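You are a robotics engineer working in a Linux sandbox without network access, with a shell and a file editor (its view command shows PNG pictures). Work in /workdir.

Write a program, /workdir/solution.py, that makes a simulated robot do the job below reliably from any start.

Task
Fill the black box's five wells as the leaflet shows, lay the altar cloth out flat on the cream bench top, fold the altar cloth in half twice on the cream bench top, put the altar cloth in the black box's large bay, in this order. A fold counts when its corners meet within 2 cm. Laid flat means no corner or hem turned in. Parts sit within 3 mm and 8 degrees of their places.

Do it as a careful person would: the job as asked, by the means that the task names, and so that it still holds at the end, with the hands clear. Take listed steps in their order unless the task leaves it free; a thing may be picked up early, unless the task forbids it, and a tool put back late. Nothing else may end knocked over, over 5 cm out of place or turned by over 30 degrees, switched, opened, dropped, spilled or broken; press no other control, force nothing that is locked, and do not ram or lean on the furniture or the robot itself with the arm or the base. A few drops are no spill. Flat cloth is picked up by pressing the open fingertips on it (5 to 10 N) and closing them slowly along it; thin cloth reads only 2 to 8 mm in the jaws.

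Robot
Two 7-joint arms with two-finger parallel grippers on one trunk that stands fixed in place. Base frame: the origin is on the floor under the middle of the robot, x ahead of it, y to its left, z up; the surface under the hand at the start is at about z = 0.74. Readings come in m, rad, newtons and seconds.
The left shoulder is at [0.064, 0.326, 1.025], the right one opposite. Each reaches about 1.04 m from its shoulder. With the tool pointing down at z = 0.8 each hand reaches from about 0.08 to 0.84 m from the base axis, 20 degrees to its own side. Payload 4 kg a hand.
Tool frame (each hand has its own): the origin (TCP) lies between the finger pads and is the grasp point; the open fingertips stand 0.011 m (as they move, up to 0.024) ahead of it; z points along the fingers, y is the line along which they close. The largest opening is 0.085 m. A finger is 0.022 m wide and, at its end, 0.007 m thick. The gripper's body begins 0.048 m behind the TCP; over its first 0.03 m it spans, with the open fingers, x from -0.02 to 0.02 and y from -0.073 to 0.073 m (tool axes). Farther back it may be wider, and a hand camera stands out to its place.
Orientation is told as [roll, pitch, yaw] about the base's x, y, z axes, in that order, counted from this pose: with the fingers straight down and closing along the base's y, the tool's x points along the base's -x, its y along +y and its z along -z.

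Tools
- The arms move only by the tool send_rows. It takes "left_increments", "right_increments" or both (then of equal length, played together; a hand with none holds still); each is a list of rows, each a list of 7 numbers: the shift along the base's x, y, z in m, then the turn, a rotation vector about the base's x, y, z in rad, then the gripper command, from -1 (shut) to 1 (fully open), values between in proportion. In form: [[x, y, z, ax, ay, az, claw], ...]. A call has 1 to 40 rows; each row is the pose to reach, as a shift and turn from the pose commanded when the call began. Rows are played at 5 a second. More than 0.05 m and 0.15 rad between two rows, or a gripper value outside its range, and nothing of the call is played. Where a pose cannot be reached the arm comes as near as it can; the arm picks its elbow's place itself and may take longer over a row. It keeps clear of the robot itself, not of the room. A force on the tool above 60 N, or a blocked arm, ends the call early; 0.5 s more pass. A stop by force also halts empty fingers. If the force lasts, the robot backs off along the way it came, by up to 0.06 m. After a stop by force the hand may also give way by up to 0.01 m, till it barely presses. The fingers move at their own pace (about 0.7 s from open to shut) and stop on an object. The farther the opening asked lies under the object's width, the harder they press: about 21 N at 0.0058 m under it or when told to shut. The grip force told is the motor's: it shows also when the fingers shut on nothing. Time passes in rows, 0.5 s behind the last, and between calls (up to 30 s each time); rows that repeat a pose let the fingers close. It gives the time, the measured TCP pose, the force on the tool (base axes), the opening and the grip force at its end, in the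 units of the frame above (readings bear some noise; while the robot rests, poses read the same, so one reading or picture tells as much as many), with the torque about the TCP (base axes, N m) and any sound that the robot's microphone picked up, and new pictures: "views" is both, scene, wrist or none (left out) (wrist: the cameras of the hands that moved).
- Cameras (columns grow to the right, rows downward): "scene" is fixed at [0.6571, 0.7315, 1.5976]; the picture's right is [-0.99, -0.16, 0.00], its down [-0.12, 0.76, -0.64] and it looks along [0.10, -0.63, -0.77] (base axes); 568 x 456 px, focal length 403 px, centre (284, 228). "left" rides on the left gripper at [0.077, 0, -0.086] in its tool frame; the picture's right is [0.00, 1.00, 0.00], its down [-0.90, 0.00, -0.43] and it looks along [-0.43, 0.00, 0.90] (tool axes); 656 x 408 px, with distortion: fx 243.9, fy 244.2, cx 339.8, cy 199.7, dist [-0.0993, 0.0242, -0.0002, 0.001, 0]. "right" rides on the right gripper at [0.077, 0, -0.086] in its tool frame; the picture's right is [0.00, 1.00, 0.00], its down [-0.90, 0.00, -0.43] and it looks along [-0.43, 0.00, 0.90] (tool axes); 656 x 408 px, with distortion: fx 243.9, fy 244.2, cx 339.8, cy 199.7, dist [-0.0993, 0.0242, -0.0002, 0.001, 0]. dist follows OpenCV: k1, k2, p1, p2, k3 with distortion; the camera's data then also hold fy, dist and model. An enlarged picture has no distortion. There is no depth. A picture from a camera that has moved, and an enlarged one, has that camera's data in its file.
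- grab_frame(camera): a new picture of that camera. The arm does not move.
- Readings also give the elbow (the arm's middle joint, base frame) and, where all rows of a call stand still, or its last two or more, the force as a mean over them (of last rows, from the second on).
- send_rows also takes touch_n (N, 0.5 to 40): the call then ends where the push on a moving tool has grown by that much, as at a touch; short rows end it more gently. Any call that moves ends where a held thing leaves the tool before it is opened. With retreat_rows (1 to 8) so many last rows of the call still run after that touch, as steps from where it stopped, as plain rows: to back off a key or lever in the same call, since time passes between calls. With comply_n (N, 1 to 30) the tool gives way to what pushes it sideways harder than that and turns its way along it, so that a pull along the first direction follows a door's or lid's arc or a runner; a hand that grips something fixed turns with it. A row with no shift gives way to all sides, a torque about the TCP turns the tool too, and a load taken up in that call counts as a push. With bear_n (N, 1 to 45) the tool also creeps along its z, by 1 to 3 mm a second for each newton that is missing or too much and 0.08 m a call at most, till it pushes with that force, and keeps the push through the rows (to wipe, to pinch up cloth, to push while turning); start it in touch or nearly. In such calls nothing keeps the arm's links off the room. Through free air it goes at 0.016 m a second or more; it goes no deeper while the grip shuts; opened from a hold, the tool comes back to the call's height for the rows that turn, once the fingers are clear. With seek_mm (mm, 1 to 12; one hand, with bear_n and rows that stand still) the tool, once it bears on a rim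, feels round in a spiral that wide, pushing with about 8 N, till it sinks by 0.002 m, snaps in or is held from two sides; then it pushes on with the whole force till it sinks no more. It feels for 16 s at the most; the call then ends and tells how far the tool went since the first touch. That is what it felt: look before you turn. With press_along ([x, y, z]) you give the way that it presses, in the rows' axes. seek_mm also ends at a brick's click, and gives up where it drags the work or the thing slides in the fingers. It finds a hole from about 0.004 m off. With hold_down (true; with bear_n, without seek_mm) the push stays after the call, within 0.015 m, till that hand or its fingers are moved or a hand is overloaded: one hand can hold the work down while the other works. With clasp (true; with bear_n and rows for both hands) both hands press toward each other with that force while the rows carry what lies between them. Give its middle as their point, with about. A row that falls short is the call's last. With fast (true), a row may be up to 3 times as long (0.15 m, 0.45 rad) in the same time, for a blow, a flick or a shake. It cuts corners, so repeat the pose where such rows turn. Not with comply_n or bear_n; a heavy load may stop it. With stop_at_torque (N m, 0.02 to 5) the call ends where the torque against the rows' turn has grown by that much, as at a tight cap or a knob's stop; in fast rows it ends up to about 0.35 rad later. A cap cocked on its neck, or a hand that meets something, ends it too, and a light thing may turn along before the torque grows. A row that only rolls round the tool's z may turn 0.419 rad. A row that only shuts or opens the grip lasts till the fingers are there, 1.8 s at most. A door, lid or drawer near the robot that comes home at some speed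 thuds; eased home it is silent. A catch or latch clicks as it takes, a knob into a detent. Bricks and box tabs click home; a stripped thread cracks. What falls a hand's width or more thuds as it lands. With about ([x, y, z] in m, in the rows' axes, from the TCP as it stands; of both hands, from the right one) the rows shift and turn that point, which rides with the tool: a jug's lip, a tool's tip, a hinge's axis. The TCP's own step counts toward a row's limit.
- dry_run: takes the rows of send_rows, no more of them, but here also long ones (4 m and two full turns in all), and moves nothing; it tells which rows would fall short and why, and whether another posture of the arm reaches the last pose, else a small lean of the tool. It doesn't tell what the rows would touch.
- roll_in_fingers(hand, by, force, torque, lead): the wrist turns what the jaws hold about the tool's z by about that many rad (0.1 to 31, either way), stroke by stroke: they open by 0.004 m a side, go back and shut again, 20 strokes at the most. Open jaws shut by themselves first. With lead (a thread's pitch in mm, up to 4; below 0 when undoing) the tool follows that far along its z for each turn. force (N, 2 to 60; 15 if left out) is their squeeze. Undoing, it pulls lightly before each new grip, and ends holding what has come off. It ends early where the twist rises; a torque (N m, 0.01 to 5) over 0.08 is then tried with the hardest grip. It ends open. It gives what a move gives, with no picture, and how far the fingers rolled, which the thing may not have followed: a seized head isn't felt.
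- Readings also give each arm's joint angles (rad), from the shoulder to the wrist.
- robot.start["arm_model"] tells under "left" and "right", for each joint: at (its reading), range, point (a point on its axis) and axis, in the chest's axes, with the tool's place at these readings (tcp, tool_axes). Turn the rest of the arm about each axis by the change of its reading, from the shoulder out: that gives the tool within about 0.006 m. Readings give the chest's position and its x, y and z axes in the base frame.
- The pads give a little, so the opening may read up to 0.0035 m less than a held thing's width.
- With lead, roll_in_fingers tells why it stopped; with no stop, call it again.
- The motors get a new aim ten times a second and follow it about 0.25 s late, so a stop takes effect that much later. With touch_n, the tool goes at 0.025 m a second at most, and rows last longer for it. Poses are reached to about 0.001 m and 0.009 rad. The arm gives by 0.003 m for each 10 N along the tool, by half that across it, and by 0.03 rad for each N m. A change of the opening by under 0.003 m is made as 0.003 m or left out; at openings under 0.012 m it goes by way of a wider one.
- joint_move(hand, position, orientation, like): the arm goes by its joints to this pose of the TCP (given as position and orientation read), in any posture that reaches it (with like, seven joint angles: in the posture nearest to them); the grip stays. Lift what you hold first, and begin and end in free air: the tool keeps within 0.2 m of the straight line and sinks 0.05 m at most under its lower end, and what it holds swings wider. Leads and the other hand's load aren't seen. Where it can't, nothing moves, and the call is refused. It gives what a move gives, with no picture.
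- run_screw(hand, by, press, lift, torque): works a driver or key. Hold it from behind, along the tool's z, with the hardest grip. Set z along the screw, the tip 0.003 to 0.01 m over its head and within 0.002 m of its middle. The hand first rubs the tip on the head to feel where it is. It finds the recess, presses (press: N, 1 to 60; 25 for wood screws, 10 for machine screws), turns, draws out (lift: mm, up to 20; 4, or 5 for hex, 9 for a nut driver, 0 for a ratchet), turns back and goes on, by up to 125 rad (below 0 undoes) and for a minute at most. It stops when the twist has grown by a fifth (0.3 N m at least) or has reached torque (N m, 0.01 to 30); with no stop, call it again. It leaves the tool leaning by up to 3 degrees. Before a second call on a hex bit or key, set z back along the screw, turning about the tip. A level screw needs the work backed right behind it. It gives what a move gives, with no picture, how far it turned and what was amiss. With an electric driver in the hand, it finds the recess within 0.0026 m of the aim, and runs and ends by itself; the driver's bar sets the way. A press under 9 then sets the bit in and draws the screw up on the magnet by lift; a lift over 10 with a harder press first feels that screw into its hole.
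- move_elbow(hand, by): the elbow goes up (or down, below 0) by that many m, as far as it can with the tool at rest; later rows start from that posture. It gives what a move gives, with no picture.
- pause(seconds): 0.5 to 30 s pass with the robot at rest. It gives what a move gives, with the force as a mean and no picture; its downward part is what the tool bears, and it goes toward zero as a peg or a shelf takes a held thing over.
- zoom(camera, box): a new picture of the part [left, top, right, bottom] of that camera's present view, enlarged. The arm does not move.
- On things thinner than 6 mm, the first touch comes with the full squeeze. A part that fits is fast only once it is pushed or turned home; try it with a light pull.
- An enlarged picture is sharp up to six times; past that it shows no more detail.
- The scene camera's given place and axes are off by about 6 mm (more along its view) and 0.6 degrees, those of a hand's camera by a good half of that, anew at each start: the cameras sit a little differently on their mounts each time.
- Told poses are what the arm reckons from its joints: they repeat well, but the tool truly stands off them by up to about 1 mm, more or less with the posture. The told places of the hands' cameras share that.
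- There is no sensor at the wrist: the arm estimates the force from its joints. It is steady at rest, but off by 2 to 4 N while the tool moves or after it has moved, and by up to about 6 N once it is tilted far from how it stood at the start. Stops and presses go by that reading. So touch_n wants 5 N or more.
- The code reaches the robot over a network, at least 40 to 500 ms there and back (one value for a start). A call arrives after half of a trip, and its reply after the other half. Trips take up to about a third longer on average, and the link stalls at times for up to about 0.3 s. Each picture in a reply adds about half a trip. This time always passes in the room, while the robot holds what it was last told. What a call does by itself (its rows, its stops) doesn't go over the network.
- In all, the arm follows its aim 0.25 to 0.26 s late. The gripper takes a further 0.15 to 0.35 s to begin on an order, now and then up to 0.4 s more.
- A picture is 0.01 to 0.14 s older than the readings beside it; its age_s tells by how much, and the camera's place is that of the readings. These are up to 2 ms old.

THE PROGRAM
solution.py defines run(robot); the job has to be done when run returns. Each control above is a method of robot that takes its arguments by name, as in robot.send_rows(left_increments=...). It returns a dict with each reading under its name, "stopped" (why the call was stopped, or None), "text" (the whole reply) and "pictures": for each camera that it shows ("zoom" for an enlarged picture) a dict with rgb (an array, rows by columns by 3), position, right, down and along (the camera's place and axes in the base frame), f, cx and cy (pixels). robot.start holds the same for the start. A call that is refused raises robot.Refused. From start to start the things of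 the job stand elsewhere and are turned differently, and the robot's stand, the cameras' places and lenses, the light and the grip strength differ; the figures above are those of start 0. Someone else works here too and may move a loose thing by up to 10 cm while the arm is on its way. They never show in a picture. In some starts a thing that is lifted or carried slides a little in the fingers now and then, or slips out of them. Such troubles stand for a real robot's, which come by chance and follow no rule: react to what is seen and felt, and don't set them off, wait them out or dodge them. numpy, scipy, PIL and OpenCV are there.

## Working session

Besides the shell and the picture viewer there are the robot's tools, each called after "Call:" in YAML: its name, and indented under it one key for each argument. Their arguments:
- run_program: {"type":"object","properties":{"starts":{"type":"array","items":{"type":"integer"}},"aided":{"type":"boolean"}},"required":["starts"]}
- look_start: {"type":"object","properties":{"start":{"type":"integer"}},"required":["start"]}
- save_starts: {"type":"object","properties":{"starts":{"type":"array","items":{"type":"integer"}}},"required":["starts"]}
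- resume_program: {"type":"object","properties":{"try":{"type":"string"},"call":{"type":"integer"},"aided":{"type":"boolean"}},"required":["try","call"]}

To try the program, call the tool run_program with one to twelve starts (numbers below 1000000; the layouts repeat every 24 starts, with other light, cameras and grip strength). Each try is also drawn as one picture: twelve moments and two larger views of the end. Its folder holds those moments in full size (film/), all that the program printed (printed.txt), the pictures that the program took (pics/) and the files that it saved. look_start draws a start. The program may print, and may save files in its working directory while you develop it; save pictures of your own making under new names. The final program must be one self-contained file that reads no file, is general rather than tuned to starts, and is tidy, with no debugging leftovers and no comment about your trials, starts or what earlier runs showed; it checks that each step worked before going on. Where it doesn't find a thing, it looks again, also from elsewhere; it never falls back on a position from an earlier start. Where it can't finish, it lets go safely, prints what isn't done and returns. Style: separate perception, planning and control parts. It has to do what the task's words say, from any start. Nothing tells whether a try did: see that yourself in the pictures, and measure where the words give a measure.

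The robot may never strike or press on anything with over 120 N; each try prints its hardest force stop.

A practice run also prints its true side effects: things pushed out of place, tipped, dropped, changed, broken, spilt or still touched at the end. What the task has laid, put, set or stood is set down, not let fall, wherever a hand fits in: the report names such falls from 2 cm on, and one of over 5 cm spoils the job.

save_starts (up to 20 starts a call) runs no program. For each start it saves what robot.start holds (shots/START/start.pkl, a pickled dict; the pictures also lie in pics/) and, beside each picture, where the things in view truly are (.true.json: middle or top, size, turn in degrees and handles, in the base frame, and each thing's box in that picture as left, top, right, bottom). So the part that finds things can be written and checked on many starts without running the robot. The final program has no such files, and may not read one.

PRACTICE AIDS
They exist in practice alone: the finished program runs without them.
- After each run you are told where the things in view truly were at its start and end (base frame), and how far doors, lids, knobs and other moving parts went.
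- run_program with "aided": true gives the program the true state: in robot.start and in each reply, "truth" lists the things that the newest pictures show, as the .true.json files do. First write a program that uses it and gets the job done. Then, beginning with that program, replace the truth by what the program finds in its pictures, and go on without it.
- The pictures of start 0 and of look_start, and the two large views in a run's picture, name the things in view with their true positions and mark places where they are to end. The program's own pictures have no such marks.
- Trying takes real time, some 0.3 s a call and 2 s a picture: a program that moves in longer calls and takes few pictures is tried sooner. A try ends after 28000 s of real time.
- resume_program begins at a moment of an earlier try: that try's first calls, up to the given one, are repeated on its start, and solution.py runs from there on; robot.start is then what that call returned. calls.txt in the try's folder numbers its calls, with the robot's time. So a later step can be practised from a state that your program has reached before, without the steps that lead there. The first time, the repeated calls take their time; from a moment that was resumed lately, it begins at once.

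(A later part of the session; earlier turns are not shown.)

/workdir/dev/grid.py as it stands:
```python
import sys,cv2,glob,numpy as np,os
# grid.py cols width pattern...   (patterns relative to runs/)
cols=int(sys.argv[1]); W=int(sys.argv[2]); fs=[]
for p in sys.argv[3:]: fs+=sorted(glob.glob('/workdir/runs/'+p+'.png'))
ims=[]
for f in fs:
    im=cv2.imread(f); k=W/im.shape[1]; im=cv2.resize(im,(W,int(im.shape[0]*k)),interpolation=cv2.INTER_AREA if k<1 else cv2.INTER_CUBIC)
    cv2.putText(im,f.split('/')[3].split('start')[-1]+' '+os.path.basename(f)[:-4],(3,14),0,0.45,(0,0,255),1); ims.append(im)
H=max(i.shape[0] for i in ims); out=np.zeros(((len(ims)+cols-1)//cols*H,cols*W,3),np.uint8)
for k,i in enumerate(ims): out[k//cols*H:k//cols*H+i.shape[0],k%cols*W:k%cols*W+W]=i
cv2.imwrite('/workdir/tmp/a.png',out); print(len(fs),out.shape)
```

View /workdir/tmp/a.png

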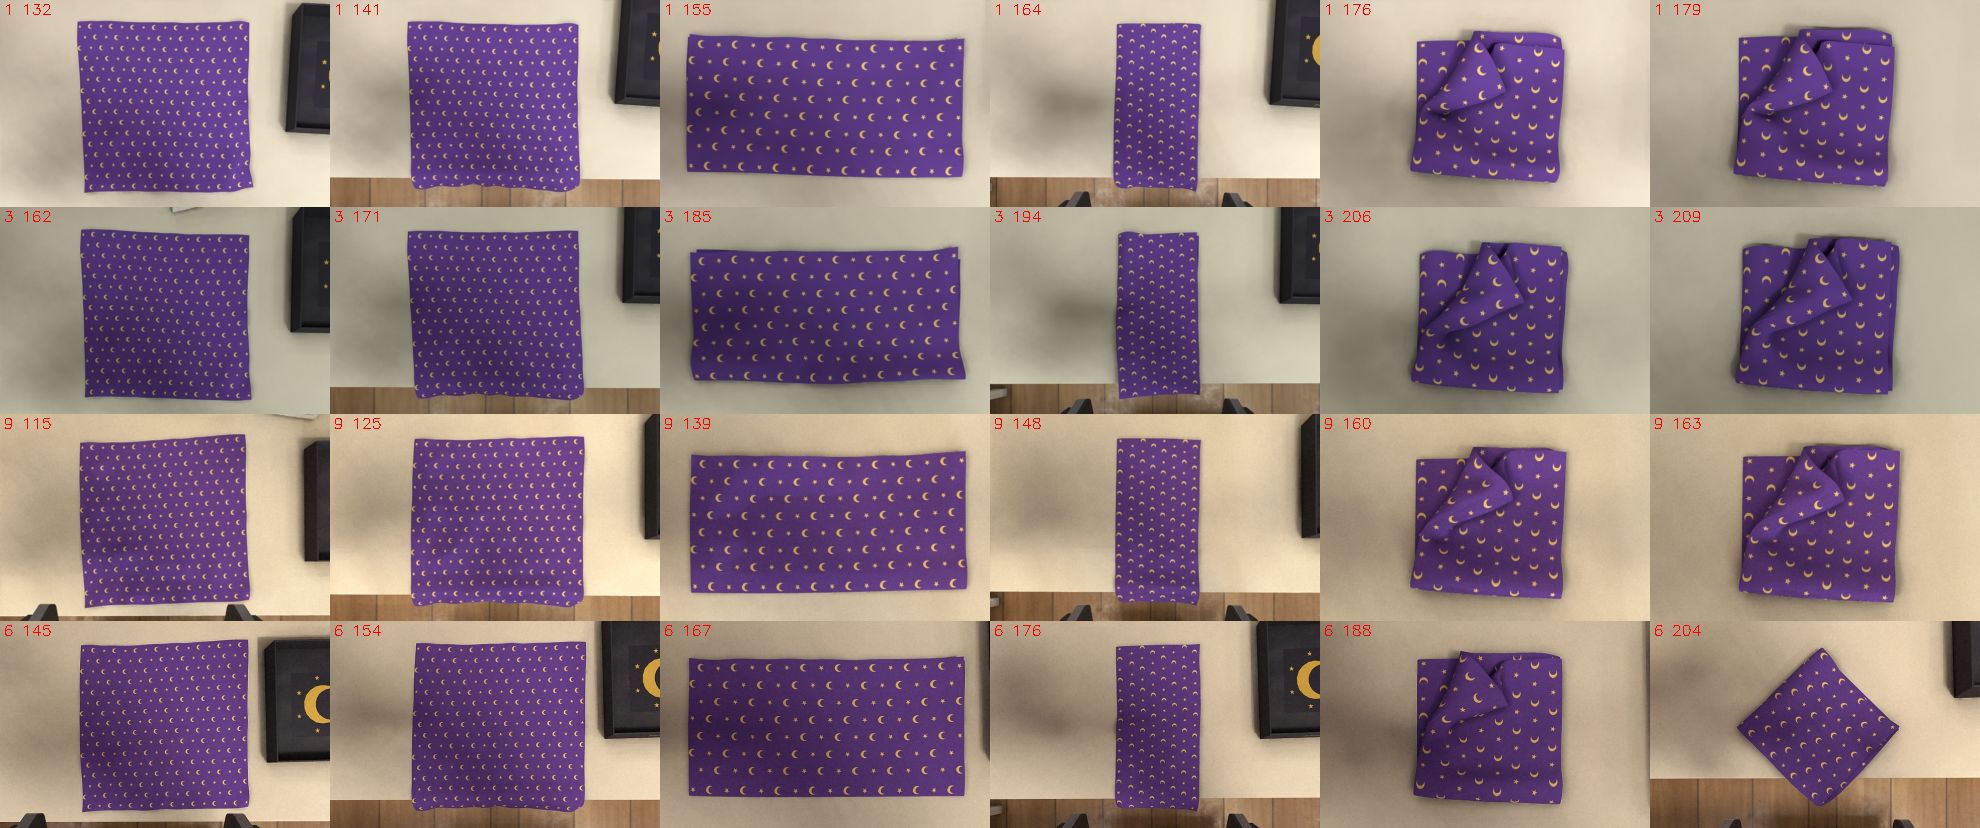

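```bash
cd /workdir && sed -n 14,45p runs/107_start3/log.txt | cut -c1-240; cat src/h_wells.py
```

```text
[ 77.7] take [0.0002, -0.0009, 0.0007] room 0.0205
[ 79.5] grip 0.0296
[ 88.1] insert 0 0.0001 [0.2, -0.3, 0.6] TRUE [0.761, -0.48, 0.783] tilt 0 yaw -107.0 z [0.752, 0.814]
[ 90.4] SEATED rose salt jar [0.761, -0.4803, 0.752] TRUE [0.761, -0.48, 0.783] tilt 0 yaw -107.0 z [0.752, 0.814]
[ 92.9] inspect jade point [0.6153, -0.2595, 0.74] True -> ([0.6168, -0.2599, 0.74], [0.0, 0.0, 1.0], 0.00016) TRUE [0.616, -0.261, 0.776] tilt 0 yaw -88.0 z [0.74, 0.812]
[ 97.1] take [-0.001, -0.0006, -0.0002] room 0.0358
[ 98.6] grip 0.0242
[107.7] insert 0 0.026 [2.7, -0.3, 0.2] TRUE [0.718, -0.479, 0.794] tilt 4 yaw -62.0 z [0.757, 0.831]
[118.8] stop stopped in row 1 (right hand): the arm was blocked (hand on something outside); the commanded pose is now the measured one []
[120.1] gauged [-0.0322, -0.0002, 0.0844] TRUE [0.769, -0.391, 0.811] tilt 12 yaw -63.0 z [0.772, 0.849]
[128.0] insert 1 -0.0072 [2.2, 0.7, 0.4] TRUE [0.714, -0.481, 0.81] tilt 14 yaw -63.0 z [0.772, 0.849]
[130.1] BOX MOVED Frame(origin=([ 0.7700075 , -0.34899712,  0.745     ]), yaw=(-1.6210005187325034)) Frame(origin=([ 0.79736652, -0.26034764,  0.745     ]), yaw=(-1.5803999306444543))
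[138.7] gauged [-0.0295, -0.0002, 0.0787] TRUE [0.791, -0.303, 0.804] tilt 14 yaw -60.0 z [0.766, 0.843]
[146.7] insert 2 -0.0027 [0.9, -0.8, 3.8] TRUE [0.748, -0.394, 0.809] tilt 13 yaw -61.0 z [0.77, 0.847]
[149.7] SEATED jade point [0.7538, -0.3911, 0.752] TRUE [0.773, -0.37, 0.785] tilt 90 yaw -38.0 z [0.767, 0.803]
[152.0] inspect incense tube [0.6174, -0.3818, 0.74] True -> ([0.617, -0.3805, 0.74], [0.0, 0.0, 1.0], 7e-05) TRUE [0.616, -0.381, 0.772] tilt 0 yaw -110.0 z [0.74, 0.805]
[155.7] take [-0.0001, 0.0006, 0.0003] room 0.0607
[157.0] grip 0.0254
[165.3] insert 0 -0.0002 [1.6, -0.6, 1.9] TRUE [0.714, -0.391, 0.785] tilt 0 yaw -110.0 z [0.752, 0.817]
[167.8] SEATED incense tube [0.7143, -0.3903, 0.752] TRUE [0.714, -0.391, 0.784] tilt 0 yaw -110.0 z [0.752, 0.817]
[169.9] check ['moon oil bottle', 'incense tube', 'jade point', 'rose salt jar', 'votive candle']
[176.8] edge Frame(origin=([0.53998231, 0.00346434, 0.        ]), yaw=(0.006415572500740003)) Frame(origin=([0.53987125, 0.00248592, 0.        ]), yaw=(0.004604622632332595))
[180.4] survey open 0.33 top 0.812 (628 423 2) (646 276 1) (698 228 1) (849 380 1) 148 207 225 71 228 214
[180.4] flat? False 0.33 dep 0.143 (808 403 m0.6) (630 385 m0.2) (646 276 m1.0) (700 229 m1.0) (851 305 m0.7) (847 379 m0.7)
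[180.4] wipe {'left': ([0.719, 0.249], [0.703, 0.066])}
[192.8] wiped open 0.7 top 0.783 (635 441 1) (571 290 1) (701 37 1) (902 281 1) 164 409 311 284 331 316
[196.9] survey open 0.7 top 0.783 (635 441 1) (571 290 1) (700 38 1) (902 281 1) 164 408 311 283 331 316
[196.9] flat? False 0.66 dep 0.115 (635 437 m1.0) (573 288 m0.8) (702 40 m1.0) (900 282 m0.9)
[196.9] wipe {'left': ([0.6, 0.294], [0.583, -0.048]), 'right': ([0.706, 0.068], [0.863, -0.046])}
[209.2] wiped open 0.95 top 0.757 (543 225 1) (608 -68 1) (889 -62 1) (854 251 1) 300 450 312 281 403 315
[213.4] survey open 0.95 top 0.76 (544 224 1) (605 -72 1) (885 -65 1) (856 247 1) 302 447 313 280 406 313
[213.4] flat? False 0.92 dep 0.024 (854 245 m0.9) (545 222 m1.0) (606 -71 m0.8) (884 -63 m1.0)


# ======================================================================================
# Control: filling the wells
# ======================================================================================

class Wells:
    """Finds the box and the parts and seats these, with the hand that is nearer to the box."""

    def __init__(self, arms, eyes, bench):
        self.arms, self.eyes, self.bench = arms, eyes, bench
        self.hand, self.box, self.overview = "right", None, None
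        self.poses, self.seated = {}, set()

    # ---- looking

    def lookouts(self):
        """Pictures of the bench top from one place after another, the box's surroundings first."""
        lefts = (-0.3, 0.0, -0.55, 0.3, 0.55)
        if self.box:
            lefts = self.bench.local(self.box.origin)[1] + np.array([0.0, 0.2, -0.25, 0.45])
        for ahead, left in itertools.product((0.17, 0.08), lefts):
            target = self.bench.point(ahead, left, BENCH_Z)
            hand = self.hand if self.box else nearer_hand(target)
            facings = (self.bench.yaw, bearing(target - SHOULDER[hand]))
            pose = viewpoint(hand, target, 0.4, facings, ahead=0.2)
            if pose:
                self.hand = hand
                self.arms.travel(hand, *pose, OVER_PARTS, FULL_OPEN)
                self.overview = self.eyes.look(hand, rebalance=True)
                yield self.overview

    def prepare(self):
        """Find the box, calibrate the camera on its stars and note where the parts are."""
        for view in self.lookouts():
            found = find_box(view)
            if found and self.calibrate(view, *found):
                self.note(self.eyes.view(self.hand, view.picture))
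                return
        raise Failed("the box was not found")

    def calibrate(self, view, box, stars):
        sightings = [(view.picture, stars)]
        for swing in (1.2, -1.2):
            facings = [self.bench.yaw + swing * share for share in (1, 0.8, 0.6, 0.4, 0)]
            pose = viewpoint(self.hand, box.origin, 0.24, facings, ahead=0.1)
            if pose:
                self.arms.travel(self.hand, *pose, OVER_PARTS)
                view = self.eyes.look(self.hand)
                sightings += [(view.picture, found[1]) for found in [find_box(view)] if found]
        mount, misfit = fit_mount(sightings, box)
        log("calib", len(sightings), mount, misfit)  # DEV
        if len(sightings) < 3 or misfit > 0.0005:
            return False
        self.eyes.mount[self.hand] = mount
        return self.note_box(self.eyes.view(self.hand, view.picture))

    def note_box(self, view):
        found = find_box(view, self.box)
        if found:
            self.box and span(self.box.origin, found[0].origin) > 0.002 and log("BOX MOVED", self.box, found[0])  # DEV
            self.box = found[0]
        return bool(found)

    def find_box_again(self):
        """A new picture that shows the box."""
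        for view in self.lookouts():
            if self.note_box(view):
                return view
        raise Failed("the box was not found")

    def sightings(self, view, part, near, allowed=0.0012):
        """The likely poses of the part on the bench's front half, the best first."""
        allowed += 0.7 * view.pixel_size(at_height(near, BENCH_Z + 0.04))
        return [pose for pose in find_part(view, part, near, self.box)
                if pose.misfit < allowed and -0.01 < self.bench.local(pose.along(0.03))[0] < 0.4
                and not any(span(pose.foot, well_of(self.box, other)) < 0.012 for other in self.seated)]

    def note(self, view):
        """Note where the picture shows the parts that are still to be seated."""
        middle = view.on_level(view.centre, BENCH_Z)
        for part in set(PARTS) - self.seated:
            for pose in self.sightings(view, part, middle)[:1]:
                self.poses[part] = pose
        log("noted", {p.name[:4]: (q.foot[:2].round(3).tolist(), q.upright, round(q.misfit, 4)) for p, q in self.poses.items()})  # DEV

    def obstacles(self, but=None):
        poses = {**self.poses, **{part: Pose(well_of(self.box, part), np.eye(3)) for part in self.seated}}
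        return obstacle_points(self.box, {part: pose for part, pose in poses.items() if part != but})

    def leads(self, part):
        if part in self.poses:
            yield self.poses.pop(part)
        for view in self.lookouts():
            self.note_box(view)
            self.note(view)
            self.poses.pop(part, None)
            yield from self.sightings(view, part, view.on_level(view.centre, BENCH_Z))[:3]

    def locate(self, part):
        """The part's pose, as seen from close by just now."""
        for lead in self.leads(part):
            for _ in range(3):
                pose = self.inspect_standing(part, lead) if lead.upright else self.inspect_fallen(part, lead)
                log("inspect", part.name, lead.foot, lead.upright, "->", pose and (pose.foot.round(4).tolist(), pose.axes[:, 2].round(2).tolist(), round(pose.misfit, 5)), tell(self.arms, part))  # DEV
                if pose and pose.upright == lead.upright and span(pose.along(0.03), lead.along(0.03)) < 0.012:
                    return pose
                lead = pose or self.second_guess(part, lead)
                if not lead:
                    break
        raise Failed(f"the {part.name} was not found")

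    def second_guess(self, part, lead):
        """Where else the part may be, by a new picture: at the same place the other way up, or elsewhere."""
        view = self.eyes.look(self.hand)
        self.note_box(view)
        poses = [pose for pose in self.sightings(view, part, lead.foot, allowed=0.004)
                 if pose.upright != lead.upright and span(pose.along(0.03), lead.along(0.03)) < 0.05]
        poses += [pose for pose in self.sightings(view, part, lead.foot) if span(pose.foot, lead.foot) > 0.012]
        return min(poses, key=lambda pose: pose.misfit - 0.001 * (pose.upright != lead.upright), default=None)

    def inspect_standing(self, part, lead):
        grasp = plan_standing_grasp(self.hand, self.box, part, lead, self.obstacles(part))
        if not grasp:
            return None
        hover = at_height(grasp.at, lead.foot[2] + 0.122) - 0.012 * unit(at_height(grasp.axes[:, 0], 0))
        self.arms.travel(self.hand, hover, grasp.axes, max(hover[2], OVER_PARTS - 0.01), 0.06)
        view = self.eyes.close_up(self.hand, lead.along(part.height), 0.035)
        poses = find_part(view, part, lead.foot, self.box, fallen=False)
        return poses[0] if poses and poses[0].misfit < 0.0007 else None

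    def inspect_fallen(self, part, lead):
        middle, views = lead.along(part.height / 2), []
        outward = bearing(middle - SHOULDER[self.hand])
        above = viewpoint(self.hand, middle, 0.24, (outward,), ahead=0.1)
        for shift in (0.09, -0.09, 0.0) if above else ():
            at = above[0] + shift * heading(outward + PI / 2)
            if spare_reach(self.hand, at, above[1]) > 0:
                self.arms.travel(self.hand, at, above[1], OVER_PARTS, FULL_OPEN)
                views.insert(0, self.eyes.close_up(self.hand, middle, 0.06))
        pose = find_fallen(views, part, middle, self.box)
        return pose if pose and abs(pose.axes[2, 2]) < 0.8 else None

    # ---- handling

    def holds(self, part):
        return self.arms.opening(self.hand) > part.width - 0.008

    def take(self, part, pose, grasp):
        """Shut the fingers on the part. Returns its pose in the tool's frame, or None with the hand back up."""
        arms, hand = self.arms, self.hand
        top = max(pose.along(part.height)[2], pose.foot[2] + part.width / 2, BOX_TOP)
        above = at_height(grasp.at, top + 0.027)
        arms.travel(hand, above, grasp.axes, max(above[2], min(arms.place(hand)[2], OVER_PARTS - 0.015)), grasp.opening)
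        arms.go(hand, Step(grasp.at, grasp.axes), touch_n=8)
        log("take", arms.place(hand) - grasp.at, "room", grasp.room)  # DEV
        if np.linalg.norm(arms.place(hand) - grasp.at) < 0.007:
            arms.go(hand, Step(opening=0.0))
            log("grip", arms.opening(hand))  # DEV
            if abs(arms.opening(hand) - (grasp.opening - JAW_PLAY)) < 0.007:
                held = pose.held_at(arms.place(hand), arms.axes(hand))
                held.foot[1] -= held.along(part.height / 2)[1]
                return held
        self.let_go(grasp.opening)
        return None

    def let_go(self, opening, back=0.0):
        arms, hand = self.arms, self.hand
        clear = arms.place(hand) - back * unit(at_height(arms.axes(hand)[:, 0], 0) + 1e-6) + 0.3 * back * UP
        arms.go(hand, Step(opening=opening), Step(), Step(), Step(clear), Step(at_height(clear, OVER_PARTS)))

    def put_on_bench(self, part, held, upright):
        """Stand the held part on a free spot, or lay it there so that it can be stood up."""
        arms, hand = self.arms, self.hand
        opening = min(FULL_OPEN, arms.opening(hand) + JAW_PLAY + 0.004)
        grid = self.bench.grid(np.arange(0.09, 0.25, 0.03), np.arange(-0.6, 0.6, 0.03), BENCH_Z).reshape(-1, 3)
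        spots = [spot for spot in grid if is_bare(self.overview, spot)]
        goal = plan_set_down(hand, self.box, part, held, held.carried_to(arms.place(hand), arms.axes(hand)),
                             upright, spots, self.obstacles(part))
        if not goal:
            raise Failed(f"there is no free spot for the {part.name}")
        at, axes = goal
        log("put on bench", upright, at, axes[:, 2])  # DEV
        arms.travel(hand, at + SLIDE_ROOM * UP, axes, OVER_PARTS + SLIDE_ROOM)
        if self.holds(part):
            arms.go(hand, Step(at - 0.015 * UP, axes), touch_n=7)
            log("touch", arms.place(hand) - at, arms.reading["right_joint angles"], tell(arms, part))  # DEV
            self.poses[part] = held.carried_to(at_height(arms.place(hand), at[2]), arms.axes(hand))
        self.let_go(opening, back=0.05 if axes[2, 2] > -0.6 else 0.0)
        arms.reset_posture(hand, *rest_pose(hand))

    def stand_up(self, part, pose):
        grasp = plan_lying_grasp(self.hand, part, pose, self.obstacles(part))
        if not grasp:
            raise Failed(f"the {part.name} lies out of reach")
        held = self.take(part, pose, grasp)
        if held:
            self.put_on_bench(part, held, upright=grasp.raises)

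    def carry(self, part, held, axes, spot, rise=0.0, then=()):
        """Bring the held part's foot over the spot, high enough to go on over the spots `then`."""
        arms, hand = self.arms, self.hand
        route = [arms.place(hand) + arms.axes(hand) @ held.foot, spot, *then]
        at = at_height(spot, carry_lift(route, self.obstacles(part)) + rise) - axes @ held.foot
        arms.travel(hand, at, axes, at[2])
        self.holds(part) or log("LOST", arms.place(hand))  # DEV
        return self.holds(part)

    def lower(self, held, axes, spot, rim):
        """Lower the held part until it touches, and tell how far above the spot its foot then is."""
        arms, hand = self.arms, self.hand
        home = spot - axes @ held.foot
        over = home + UP * (rim - spot[2] + SLIDE_ROOM)
        if arms.go(hand, Step(at_height(home, arms.place(hand)[2]), axes), Step(over)):
            arms.settle(hand, over, axes)
            arms.go(hand, Step(home - 0.006 * UP, axes), touch_n=7)
        return arms.place(hand)[2] - home[2]

    def seat(self, part, held):
        """Carry the held part to its well and lower it in. True if it has gone to the bottom."""
        arms, hand = self.arms, self.hand
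        lean = np.arccos(-arms.axes(hand)[2, 2])

        def seating_axes():
            return tool(seating_facing(hand, self.box, part, lean) or self.box.yaw + PI / 2, lean)

        for attempt in range(3):
            near_end = -np.sign(seating_axes()[:, 0] @ heading(self.box.yaw + PI / 2))
            for inward, rise in ((0.0, 0.0), (0.06, 0.08), (0.13, 0.15)):
                before = self.box.point(WELL_ROW, part.well + 0.04 * near_end, 0)
                if not self.carry(part, held, seating_axes(), self.box.point(WELL_ROW - inward, 0.09 * near_end, 0),
                                  rise, [before]):
                    return False
                if self.note_box(self.eyes.look(hand)):
                    break
            axes = seating_axes()
            if attempt:
                floor, before = self.box.point(0.04, 0, EMBLEM_Z), self.box.point(0.08, part.well, 0)
                self.carry(part, held, axes, floor)
                held.foot = held.foot - axes.T @ UP * self.lower(held, axes, floor, EMBLEM_Z)
                log("gauged", held.foot, tell(arms, part))  # DEV
                self.carry(part, held, axes, before, 0.02)
            short = self.lower(held, axes, well_of(self.box, part), BOX_TOP)
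            log("insert", attempt, short, arms.force(hand), tell(arms, part))  # DEV
            if attempt and 0.006 < short < 0.024 and self.holds(part):
                level = arms.place(hand)[2]
                arms.go(hand, Step(rows=2), bear_n=9, seek_mm=4, press_along=[0, 0, -1])
                short += arms.place(hand)[2] - level
                log("seek", short, tell(arms, part))  # DEV
            if not self.holds(part):
                return False
            if -0.005 < short < 0.006:
                self.let_go(part.width + JAW_PLAY)
                return True
        self.put_on_bench(part, held, upright=True)
        return False

    def is_seated(self, part):
        view = self.eyes.look(self.hand)
        self.note_box(view)
        return shows_in_well(view, self.box, part)

    def place(self, part):
        for _ in range(8):
            pose = self.locate(part)
            if not pose.upright:
                self.stand_up(part, pose)
                continue
            grasp = plan_standing_grasp(self.hand, self.box, part, pose, self.obstacles(part))
            held = grasp and self.take(part, pose, grasp)
            if held and self.seat(part, held) and self.is_seated(part):
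                self.seated.add(part)
                log("SEATED", part.name, well_of(self.box, part), tell(self.arms, part))  # DEV
                return
        raise Failed(f"the {part.name} would not go into its well")

    def check(self, view):
        """Note which parts the picture shows in their wells."""
        self.seated = {part for part in PARTS if shows_in_well(view, self.box, part)}
        log("check", [p.name for p in self.seated])  # DEV

    def fill(self):
        self.prepare()
        for _ in range(3):
            for part in PARTS:
                if part not in self.seated:
                    self.place(part)
            self.check(self.find_box_again())
            if len(self.seated) == len(PARTS):
                return
        raise Failed("the parts do not stay in their wells")
```

```bash
cd /workdir && sed -n 52,92p runs/107_start3/calls.txt | cut -c1-200; ls runs/107_start3/pics | grep png | sed -n 18,42p | tr '\n' ' '; grep -n "def shows_in_well" -A22 src/e_kit.py; sed -n 1,75p src/e_kit.py
```

```text
52 98.6 s send_rows
53 101.8 s send_rows
54 102.0 s grab_frame
55 104.0 s send_rows
56 104.9 s send_rows
57 105.8 s send_rows
58 107.7 s send_rows
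59 109.3 s send_rows
60 109.5 s grab_frame
61 111.3 s send_rows
62 111.5 s grab_frame
63 113.2 s send_rows
64 113.4 s grab_frame
65 115.4 s send_rows
66 116.5 s send_rows
67 117.4 s send_rows
68 118.8 s send_rows
69 120.1 s send_rows
70 121.8 s send_rows
71 123.4 s send_rows
72 124.3 s send_rows
73 125.2 s send_rows
74 128.0 s send_rows
75 130.1 s send_rows
76 130.3 s grab_frame
77 132.9 s send_rows
78 135.0 s send_rows
79 135.8 s send_rows
80 136.8 s send_rows
81 138.7 s send_rows
82 140.7 s send_rows
83 142.1 s send_rows
84 143.0 s send_rows
85 143.9 s send_rows
86 146.7 s send_rows
87 149.7 s send_rows
88 149.9 s grab_frame
89 152.0 s send_rows
90 152.1 s zoom
91 153.4 s send_rows
92 155.7 s send_rows
076_right.png 079_right.png 081_right.png 096_right.png 110_right.png 112_zoom.png 118_right.png 125_right.png 127_right.png 131_right.png 133_right.png 134_zoom.png 142_right.png 143_zoom.png 152_right.png 153_zoom.png 161_right.png 162_zoom.png 170_right.png 171_zoom.png 184_right.png 185_zoom.png 193_right.png 194_zoom.png 205_right.png 340:def shows_in_well(view, box, part):
341-    """Whether the part's colours fill the place where its upper half belongs."""
342-    foot = well_of(box, part)
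343-    rings = part.body.outline[part.body.outline[:, 2] > 0]
344-    points = foot + np.vstack([rings, rings * [1, 1, 0] + [0, 0, 0.03]])
345-    place = np.zeros(view.rgb.shape[:2], np.uint8)
346-    cv2.fillConvexPoly(place, cv2.convexHull(view.project(points).round().astype(np.int32)), 1)
347-    return place.any() and view.mask(*part.body.colours)[place > 0].mean() > (0.02 if "blue" in part.body.colours else 0.4)
348-
349-
350-def is_bare(view, spot, radius=0.05):
351-    """Whether the picture shows nothing but bench top round this spot."""
352-    pixels = view.project(spot + np.c_[RAYS, np.zeros(len(RAYS))] * radius * np.array([0.2, 0.6, 1])[:, None, None])
353-    return view.inside(pixels).all() and view.sample(view.mask("bench").astype(np.float32), pixels).mean() > 0.9

# ======================================================================================
# Perception: the bench, the box and the parts
# ======================================================================================

def find_bench(views):
    """The frame on the bench's front edge, nearest to the robot and heading into the bench."""
    points, inward = [], []
    for view in views:
        top = tidied(view.mask("bench"), 3, 2)
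        pieces = blobs(top, 4000)
        if not pieces:
            continue
        top = np.zeros(top.shape, np.float32)
        top[tuple(np.vstack(pieces).T[::-1])] = 1
        smooth = cv2.GaussianBlur(top, (0, 0), 3)
        rim = np.argwhere((top > 0) & (cv2.erode(top, disc(1)) == 0))
        slope = np.stack([np.gradient(smooth, axis=axis)[tuple(rim.T)] for axis in (1, 0)], -1)
        slope /= np.linalg.norm(slope, axis=1, keepdims=True) + 1e-9
        rim = rim[:, ::-1].astype(float)
        lit = view.sample(view.mask("dark").astype(np.float32), (rim - 7 * slope)[None])[0] < 0.5
        rim, slope = rim[lit], slope[lit]
        along = view.on_level(rim + 2 * slope[:, ::-1] * [1, -1], BENCH_Z) - view.on_level(rim, BENCH_Z)
        points.append(view.on_level(rim - 0.5 * slope, BENCH_Z))
        inward.append(np.arctan2(along[:, 1], along[:, 0]) - PI / 2)
    if not points:
        return None
    points, inward = np.vstack(points), np.concatenate(inward)
    best = np.zeros(len(points), bool)
    for yaw in np.arange(-1.3, 1.3, 0.01):
        facing = np.abs(wrap(inward - yaw)) < 0.3
        depth = points @ heading(yaw)
        counts, bins = np.histogram(depth[facing], np.arange(0.25, 0.9, 0.004))
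        fits = facing & (np.abs(depth - bins[np.argmax(counts[1:] + counts[:-1]) + 1]) < 0.005)
        if fits.sum() > best.sum():
            best, rough = fits, yaw
    if best.sum() < 150:
        return None
    local = Frame(np.zeros(3), rough).local(points[best])
    slope, depth = np.polyfit(local[:, 1], local[:, 0], 1)
    return Frame(depth * heading(rough - slope), rough - slope)


# The box in the frame of the emblem on the bay's floor; the first axis heads for the wells.
BOX_TOP, WELL_FLOOR, EMBLEM_Z = 0.774, 0.752, 0.745
BOX_HALF, BOX_END, BAY_HALF, WELL_ROW = 0.107, 0.159, 0.102, 0.131
STAR_RING, STAR_PHASE = 0.0505, -0.008


def stars_of(box):
    angles = STAR_PHASE + np.arange(7) * 2 * PI / 7
    return np.array([box.point(STAR_RING * np.cos(a), STAR_RING * np.sin(a), EMBLEM_Z) for a in angles])


def box_clearance(box, points):
    """How far these points lie outside the box's outline."""
    local = box.local(points) - [(BOX_END - BOX_HALF) / 2, 0]
    beyond = np.abs(local) - [(BOX_END + BOX_HALF) / 2, BOX_HALF]
    return np.linalg.norm(np.maximum(beyond, 0), axis=-1) + np.minimum(beyond.max(-1), 0)


def star_pixels(view):
    """The middles of the small gold spots that lie on a dark ground."""
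    rgb = cv2.GaussianBlur(view.rgb.astype(np.float32), (0, 0), 0.6) / view.white.astype(np.float32)
    light, warmth, pixels = rgb @ np.float32([0.7, 0.3, 0]), rgb[..., 0] - rgb[..., 2], []
    raised = cv2.morphologyEx(light, cv2.MORPH_TOPHAT, disc(7))
    for piece in blobs((raised > 0.07) & (warmth > 0.0), 3):
        low, high = piece.min(0) - 4, piece.max(0) + 5
        if not (view.inside(low, 0) and view.inside(high, 0)):
            continue
        window = light[low[1]:high[1], low[0]:high[0]]
        own = np.zeros(window.shape, np.uint8)
        own[tuple((piece - low).T[::-1])] = 1
        near = cv2.dilate(own, disc(1)) > 0
        ground = window[(cv2.dilate(own, disc(3)) > 0) & ~near]
```

```bash
cd /workdir && ls runs/107_start3/pics | grep png | sed -n 6,24p | tr '\n' ' '; python3 dev/grid.py 4 480 '107_start3/pics/0[5-9]*_right.png' '107_start3/pics/1[01]*_right.png'; sed -n 75,140p src/e_kit.py; cat src/f_plan_kit.py | sed -n 1,132p
```

```text
012_right.png 014_zoom.png 021_right.png 028_right.png 031_zoom.png 037_right.png 045_right.png 047_zoom.png 053_right.png 061_right.png 063_zoom.png 069_right.png 076_right.png 079_right.png 081_right.png 096_right.png 110_right.png 112_zoom.png 118_right.png         ground = window[(cv2.dilate(own, disc(3)) > 0) & ~near]
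        if np.percentile(ground, 85) < min(0.5, 0.75 * window[near].max()):
            weight = np.clip(window[near] - np.median(ground) - 0.02, 0, None)
            extent = np.ptp(view.on_level(piece, EMBLEM_Z), axis=0).max()
            if 0.003 < extent < 0.017:
                pixels.append(weight @ np.argwhere(near)[:, ::-1] / weight.sum() + low)
    return np.reshape(pixels, (-1, 2))


def outline_fit(view, box):
    """How much more of the bench shows just outside the box's outline than just inside it."""
    points = box.grid(np.arange(-0.14, 0.2, 0.01), np.arange(-0.14, 0.145, 0.01), BOX_TOP - 0.015)
    pixels, clearance = view.project(points), box_clearance(box, points)
    pale, shown = view.sample(view.mask("bench").astype(np.float32), pixels), view.inside(pixels)
    outer, inner = pale[shown & (clearance > 0.008) & (clearance < 0.03)], pale[shown & (clearance < -0.008)]
    return outer.mean() - 5 * inner.mean() if len(outer) > 20 and len(inner) > 100 else -1.0


def find_box(view, before=None):
    """The box's frame and the pixels of the stars that gave it, by number; or None.
    The ring of stars fits seven ways round: the outline decides, and in doubt the way that the box stood before."""
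    pixels = star_pixels(view)
    if len(pixels) < 5:
        return None
    seen = view.on_level(pixels, EMBLEM_Z)

    def gaps(frame):
        return np.linalg.norm(stars_of(frame)[:, None] - seen, axis=-1)

    def merit(frame):
        return outline_fit(view, frame) + 0.4 * bool(before and abs(wrap(frame.yaw - before.yaw)) < PI / 7)

    rings = []
    for one, other in itertools.permutations(seen, 2):
        for angle in np.array([1, 2, 3]) * PI / 7:
            if abs(span(one, other) / (2 * STAR_RING * np.sin(angle)) - 1) < 0.06:
                centre = (one + other) / 2 + STAR_RING * np.cos(angle) * np.cross(UP, unit(other - one))
                rings.append(Frame(centre, bearing(one - centre) - STAR_PHASE))
    rings.sort(key=lambda frame: np.minimum(gaps(frame).min(1), 0.005).sum())
    for ring in rings[:1]:
        box = max((Frame(ring.origin, wrap(ring.yaw + k * 2 * PI / 7)) for k in range(7)), key=merit)
        numbers = np.flatnonzero(gaps(box).min(1) < 0.004)
        if len(numbers) >= 5 and merit(box) > 0.2:
            matches = gaps(box).argmin(1)[numbers]
            fit = least_squares(
                lambda x: (stars_of(Frame(at_height(x, EMBLEM_Z), x[2]))[numbers] - seen[matches]).ravel(),
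                [*box.origin[:2], box.yaw], loss="soft_l1", f_scale=0.0005)
            return Frame(at_height(fit.x, EMBLEM_Z), fit.x[2]), dict(zip(numbers, pixels[matches]))
    return None


def fit_mount(sightings, box):
    """The camera's true seat on the hand, from sightings (picture, stars) of the box at rest.
    Returns it with the misfit in metres."""
    def misfits(x):
        stars, parts = stars_of(Frame(at_height(x[6:], EMBLEM_Z), x[8])), []
        for picture, seen in sightings:
            view = View(picture, x[:6])
            parts.append((view.project(stars[list(seen)]) - list(seen.values())).ravel() * view.pixel_size(stars[0]))
        return np.r_[np.concatenate(parts), 0.0005 * x[:3] / 0.004, 0.0005 * x[3:6] / 0.006]

    fit = least_squares(misfits, np.r_[np.zeros(6), box.origin[:2], box.yaw], x_scale=0.001)
    return fit.x[:6], float(np.sqrt(np.mean(fit.fun[:-6] ** 2)))


def well_of(box, part, z=WELL_FLOOR):


# ======================================================================================
# Planning: the parts
# ======================================================================================

GRIP_HEIGHT = 0.051  # of the TCP above a standing part's foot
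JAW_PLAY = 0.012
OVER_PARTS = 0.875   # a TCP at this height passes over all parts
SLIDE_ROOM = 0.025   # kept under a carried part, which may slide down in the fingers
TIP_AHEAD = 0.022    # of the fingertips before the TCP when nearly shut


@dataclass
class Grasp:
    at: np.ndarray
    axes: np.ndarray
    opening: float
    room: float = 0.0
    raises: bool = False  # whether more lean stands the part up


def obstacle_points(box, poses):
    """Points on the box's rim and on the parts {part: pose}."""
    top = box.grid(np.linspace(-BOX_HALF, BOX_END, 54), np.linspace(-BOX_HALF, BOX_HALF, 44), BOX_TOP).reshape(-1, 3)
    rim = top[np.abs(box.local(top)).max(1) > BAY_HALF - 0.001]
    points = [rim, rim - 0.012 * UP]
    for part, pose in poses.items():
        hull = Look((), tuple((part.width / 2, z) for z in np.linspace(0, part.height, 8)), sides=12)
        points.append(pose.foot + hull.outline @ pose.axes.T)
    return np.vstack(points)


def hand_room(at, axes, opening, points):
    """The least gap between the points and the fingers, their links, the gripper's body and its camera."""
    local = (points - at) @ axes
    local[:, 1] = np.abs(local[:, 1])
    half = opening / 2
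    blocks = np.array([[(-0.011, half, -0.005), (0.011, half + 0.009, TIP_AHEAD)],
                       [(-0.014, half, -0.025), (0.014, half + 0.017, -0.005)],
                       [(-0.02, half, -0.048), (0.02, half + 0.032, -0.025)],
                       [(-0.038, 0, -0.3), (0.038, 0.07, -0.06)],
                       [(0.04, 0, -0.12), (0.1, 0.025, -0.07)]])
    beyond = np.maximum(blocks[:, :1] - local, local - blocks[:, 1:])
    return float((np.linalg.norm(np.maximum(beyond, 0), axis=-1) + np.minimum(beyond.max(-1), 0)).min())


def reaches(hand, at, axes, margin=0.005):
    """Whether the hand gets to the pose from above."""
    return min(spare_reach(hand, at, axes), spare_reach(hand, at_height(at, OVER_PARTS), axes)) > margin


def grip_point(foot, facing, lean):
    """Where the TCP is when the pads' ends hold a part that stands on `foot`."""
    return foot + GRIP_HEIGHT * UP - 0.016 * np.sin(lean) * heading(facing)


def seating_facing(hand, box, part, lean):
    """The facing at the well that keeps the fingers out of the row and a prism's faces in line; or None."""
    row = box.yaw + PI / 2
    facings = [row + side * PI / 6 for side in (-1, 1, -5, 5)] if part.prism else [row, row + PI]
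    spares = {facing: min(spare_reach(hand, grip_point(well_of(box, part, z), facing, lean), tool(facing, lean))
                          for z in (WELL_FLOOR, OVER_PARTS - GRIP_HEIGHT + 0.015)) for facing in facings}
    facing = max(spares, key=lambda f: min(spares[f], 0.05) - 0.01 * abs(wrap(f)))
    return facing if spares[facing] > 0.008 else None


def plan_standing_grasp(hand, box, part, pose, points):
    """A grasp of a standing part that is clear of the points and leans as little as the way to its well allows."""
    for lean in np.arange(PLUMB_LEAN, 1.1, 0.05):
        seat = seating_facing(hand, box, part, lean)
        if seat is None:
            continue
        first, step = (bearing(pose.axes[:, 0]), PI / 3) if part.prism else (seat, PI / 18)
        options = []
        for facing in first + np.arange(round(2 * PI / step)) * step:
            grasp = Grasp(grip_point(pose.foot, facing, lean), tool(facing, lean), part.width + JAW_PLAY)
            if reaches(hand, grasp.at, grasp.axes):
                grasp.room = hand_room(grasp.at, grasp.axes, grasp.opening, points)
                options.append((min(grasp.room, 0.012) - 0.003 * abs(wrap(facing - seat)), grasp))
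        if options:
            return max(options, key=lambda option: option[0])[1]
    return None


def plan_lying_grasp(hand, part, pose, points, margin=0.005):
    """A grasp of a fallen part. The best kind faces its top, so that raising the hand's lean stands it up."""
    way, options = bearing(pose.axes[:, 2]), []
    kinds = [(0.0, lean, height, 0.02 - 0.004 * lean) for lean in (-0.45, -0.3, -0.15) for height in (0.044, 0.038)]
    kinds += [(swing, lean, part.height / 2, 0.002 * np.cos(swing) ** 2 - 0.002 * abs(lean))
              for swing in (0.0, PI, PI / 2, -PI / 2) for lean in (0.0, 0.3, 0.6, -0.3)]
    for swing, lean, height, merit in kinds:
        axes, middle = tool(way + swing, lean), pose.along(height)
        tips = middle - UP * (part.width / 2 - 0.003 - 0.011 * abs(np.sin(lean)))
        at = tips - TIP_AHEAD * axes[:, 2] + 0.008 * np.sin(lean) * heading(way + swing)
        opening = min(FULL_OPEN, (part.width if np.cos(swing) ** 2 > 0.5 else part.height) + JAW_PLAY)
        if reaches(hand, at, axes, margin):
            room = hand_room(at, axes, opening, points)
            options.append((min(room, 0.002) * 10 + merit, Grasp(at, axes, opening, room, merit > 0.01)))
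    return max(options, key=lambda option: option[0])[1] if options else None


def plan_set_down(hand, box, part, held, now, upright, spots, points):
    """The TCP pose that stands or lays the held part on the nearest of the spots where it can be taken again.
    `held` is the part's pose in the tool's frame and `now` in the base frame."""
    closing = now.axes @ held.axes[1]
    raised = Rotation.align_vectors([UP, closing], [now.axes[:, 2], closing], weights=[100, 1])[0].as_matrix()
    for spot in sorted(spots, key=lambda spot: span(spot, now.foot)):
        if np.linalg.norm((points - spot)[:, :2], axis=1).min() < 0.075:
            continue
        for yaw in bearing(spot - SHOULDER[hand]) + np.array([-0.35, 0.35, -0.7, 0.7, -1.1, 1.1, -1.5, 1.5]):
            if upright:
                pose = Pose(spot, turn(UP * (yaw - bearing(closing) - PI / 2)) @ raised @ now.axes)
            else:
                axes = turn(UP * (yaw - bearing(now.axes[:, 2]))) @ now.axes
                pose = Pose(spot + UP * part.width / 2 - 0.03 * axes[:, 2], axes)
            axes = pose.axes @ held.axes.T
            at = pose.foot - axes @ held.foot
            if (reaches(hand, at, axes, 0.015) and np.linalg.norm(wrist_offset(hand, at, axes)) > 0.36
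                    and min(hand_room(at - back * axes[:, 2], axes, 0.05, points) for back in (0, 0.06)) > 0.012):
                again = (plan_standing_grasp(hand, box, part, pose, points) if upright
                         else plan_lying_grasp(hand, part, pose, points, margin=0.025))
                if again and (upright or again.raises):
                    return at, axes
    return None


def carry_lift(route, points):
    """The height at which a held part's foot passes the points along this route."""
    way = np.vstack([np.linspace(a, b, 20) for a, b in zip(route, route[1:])])
    near = np.linalg.norm(points[:, None, :2] - way[:, :2], axis=-1).min(1) < 0.06
    return max([BOX_TOP, *points[near, 2]]) + SLIDE_ROOMTraceback (most recent call last):
  File "/workdir/dev/grid.py", line 9, in <module>
    H=max(i.shape[0] for i in ims); out=np.zeros(((len(ims)+cols-1)//cols*H,cols*W,3),np.uint8)
ValueError: max() iterable argument is empty
```

View /workdir/tmp/a.png

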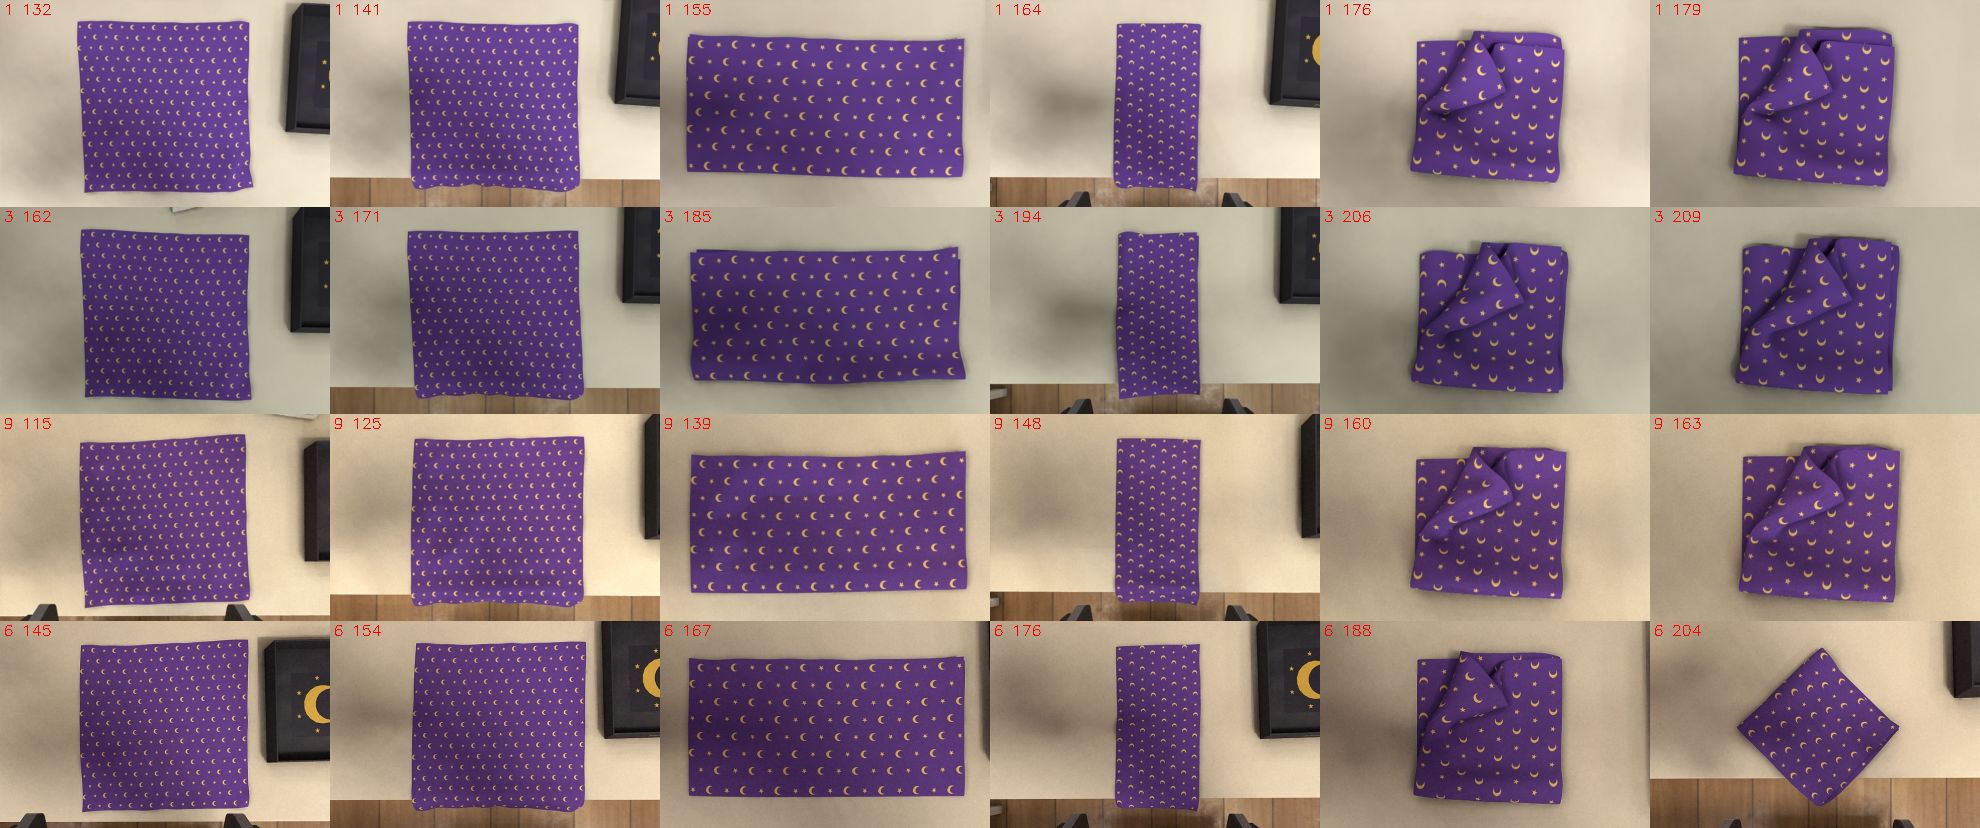

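```bash
cd /workdir && cat dev/grid.py; python3 - <<'E'
import cv2,numpy as np
fs=['063_zoom','069_right','076_right','079_right','081_right','096_right','110_right','125_right','127_right']
ims=[cv2.imread(f'/workdir/runs/107_start3/pics/{f}.png') for f in fs]
ims=[cv2.resize(i,(656,408)) for i in ims]
for i,f in zip(ims,fs): cv2.putText(i,f,(3,14),0,0.5,(0,0,255),1)
cv2.imwrite('/workdir/tmp/a.png',np.vstack([np.hstack(ims[k:k+3]) for k in (0,3,6)]))
E
```

```text
import sys,cv2,glob,numpy as np,os
# grid.py cols width pattern...   (patterns relative to runs/)
cols=int(sys.argv[1]); W=int(sys.argv[2]); fs=[]
for p in sys.argv[3:]: fs+=sorted(glob.glob('/workdir/runs/'+p+'.png'))
ims=[]
for f in fs:
    im=cv2.imread(f); k=W/im.shape[1]; im=cv2.resize(im,(W,int(im.shape[0]*k)),interpolation=cv2.INTER_AREA if k<1 else cv2.INTER_CUBIC)
    cv2.putText(im,f.split('/')[3].split('start')[-1]+' '+os.path.basename(f)[:-4],(3,14),0,0.45,(0,0,255),1); ims.append(im)
H=max(i.shape[0] for i in ims); out=np.zeros(((len(ims)+cols-1)//cols*H,cols*W,3),np.uint8)
for k,i in enumerate(ims): out[k//cols*H:k//cols*H+i.shape[0],k%cols*W:k%cols*W+W]=i
cv2.imwrite('/workdir/tmp/a.png',out); print(len(fs),out.shape)
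```

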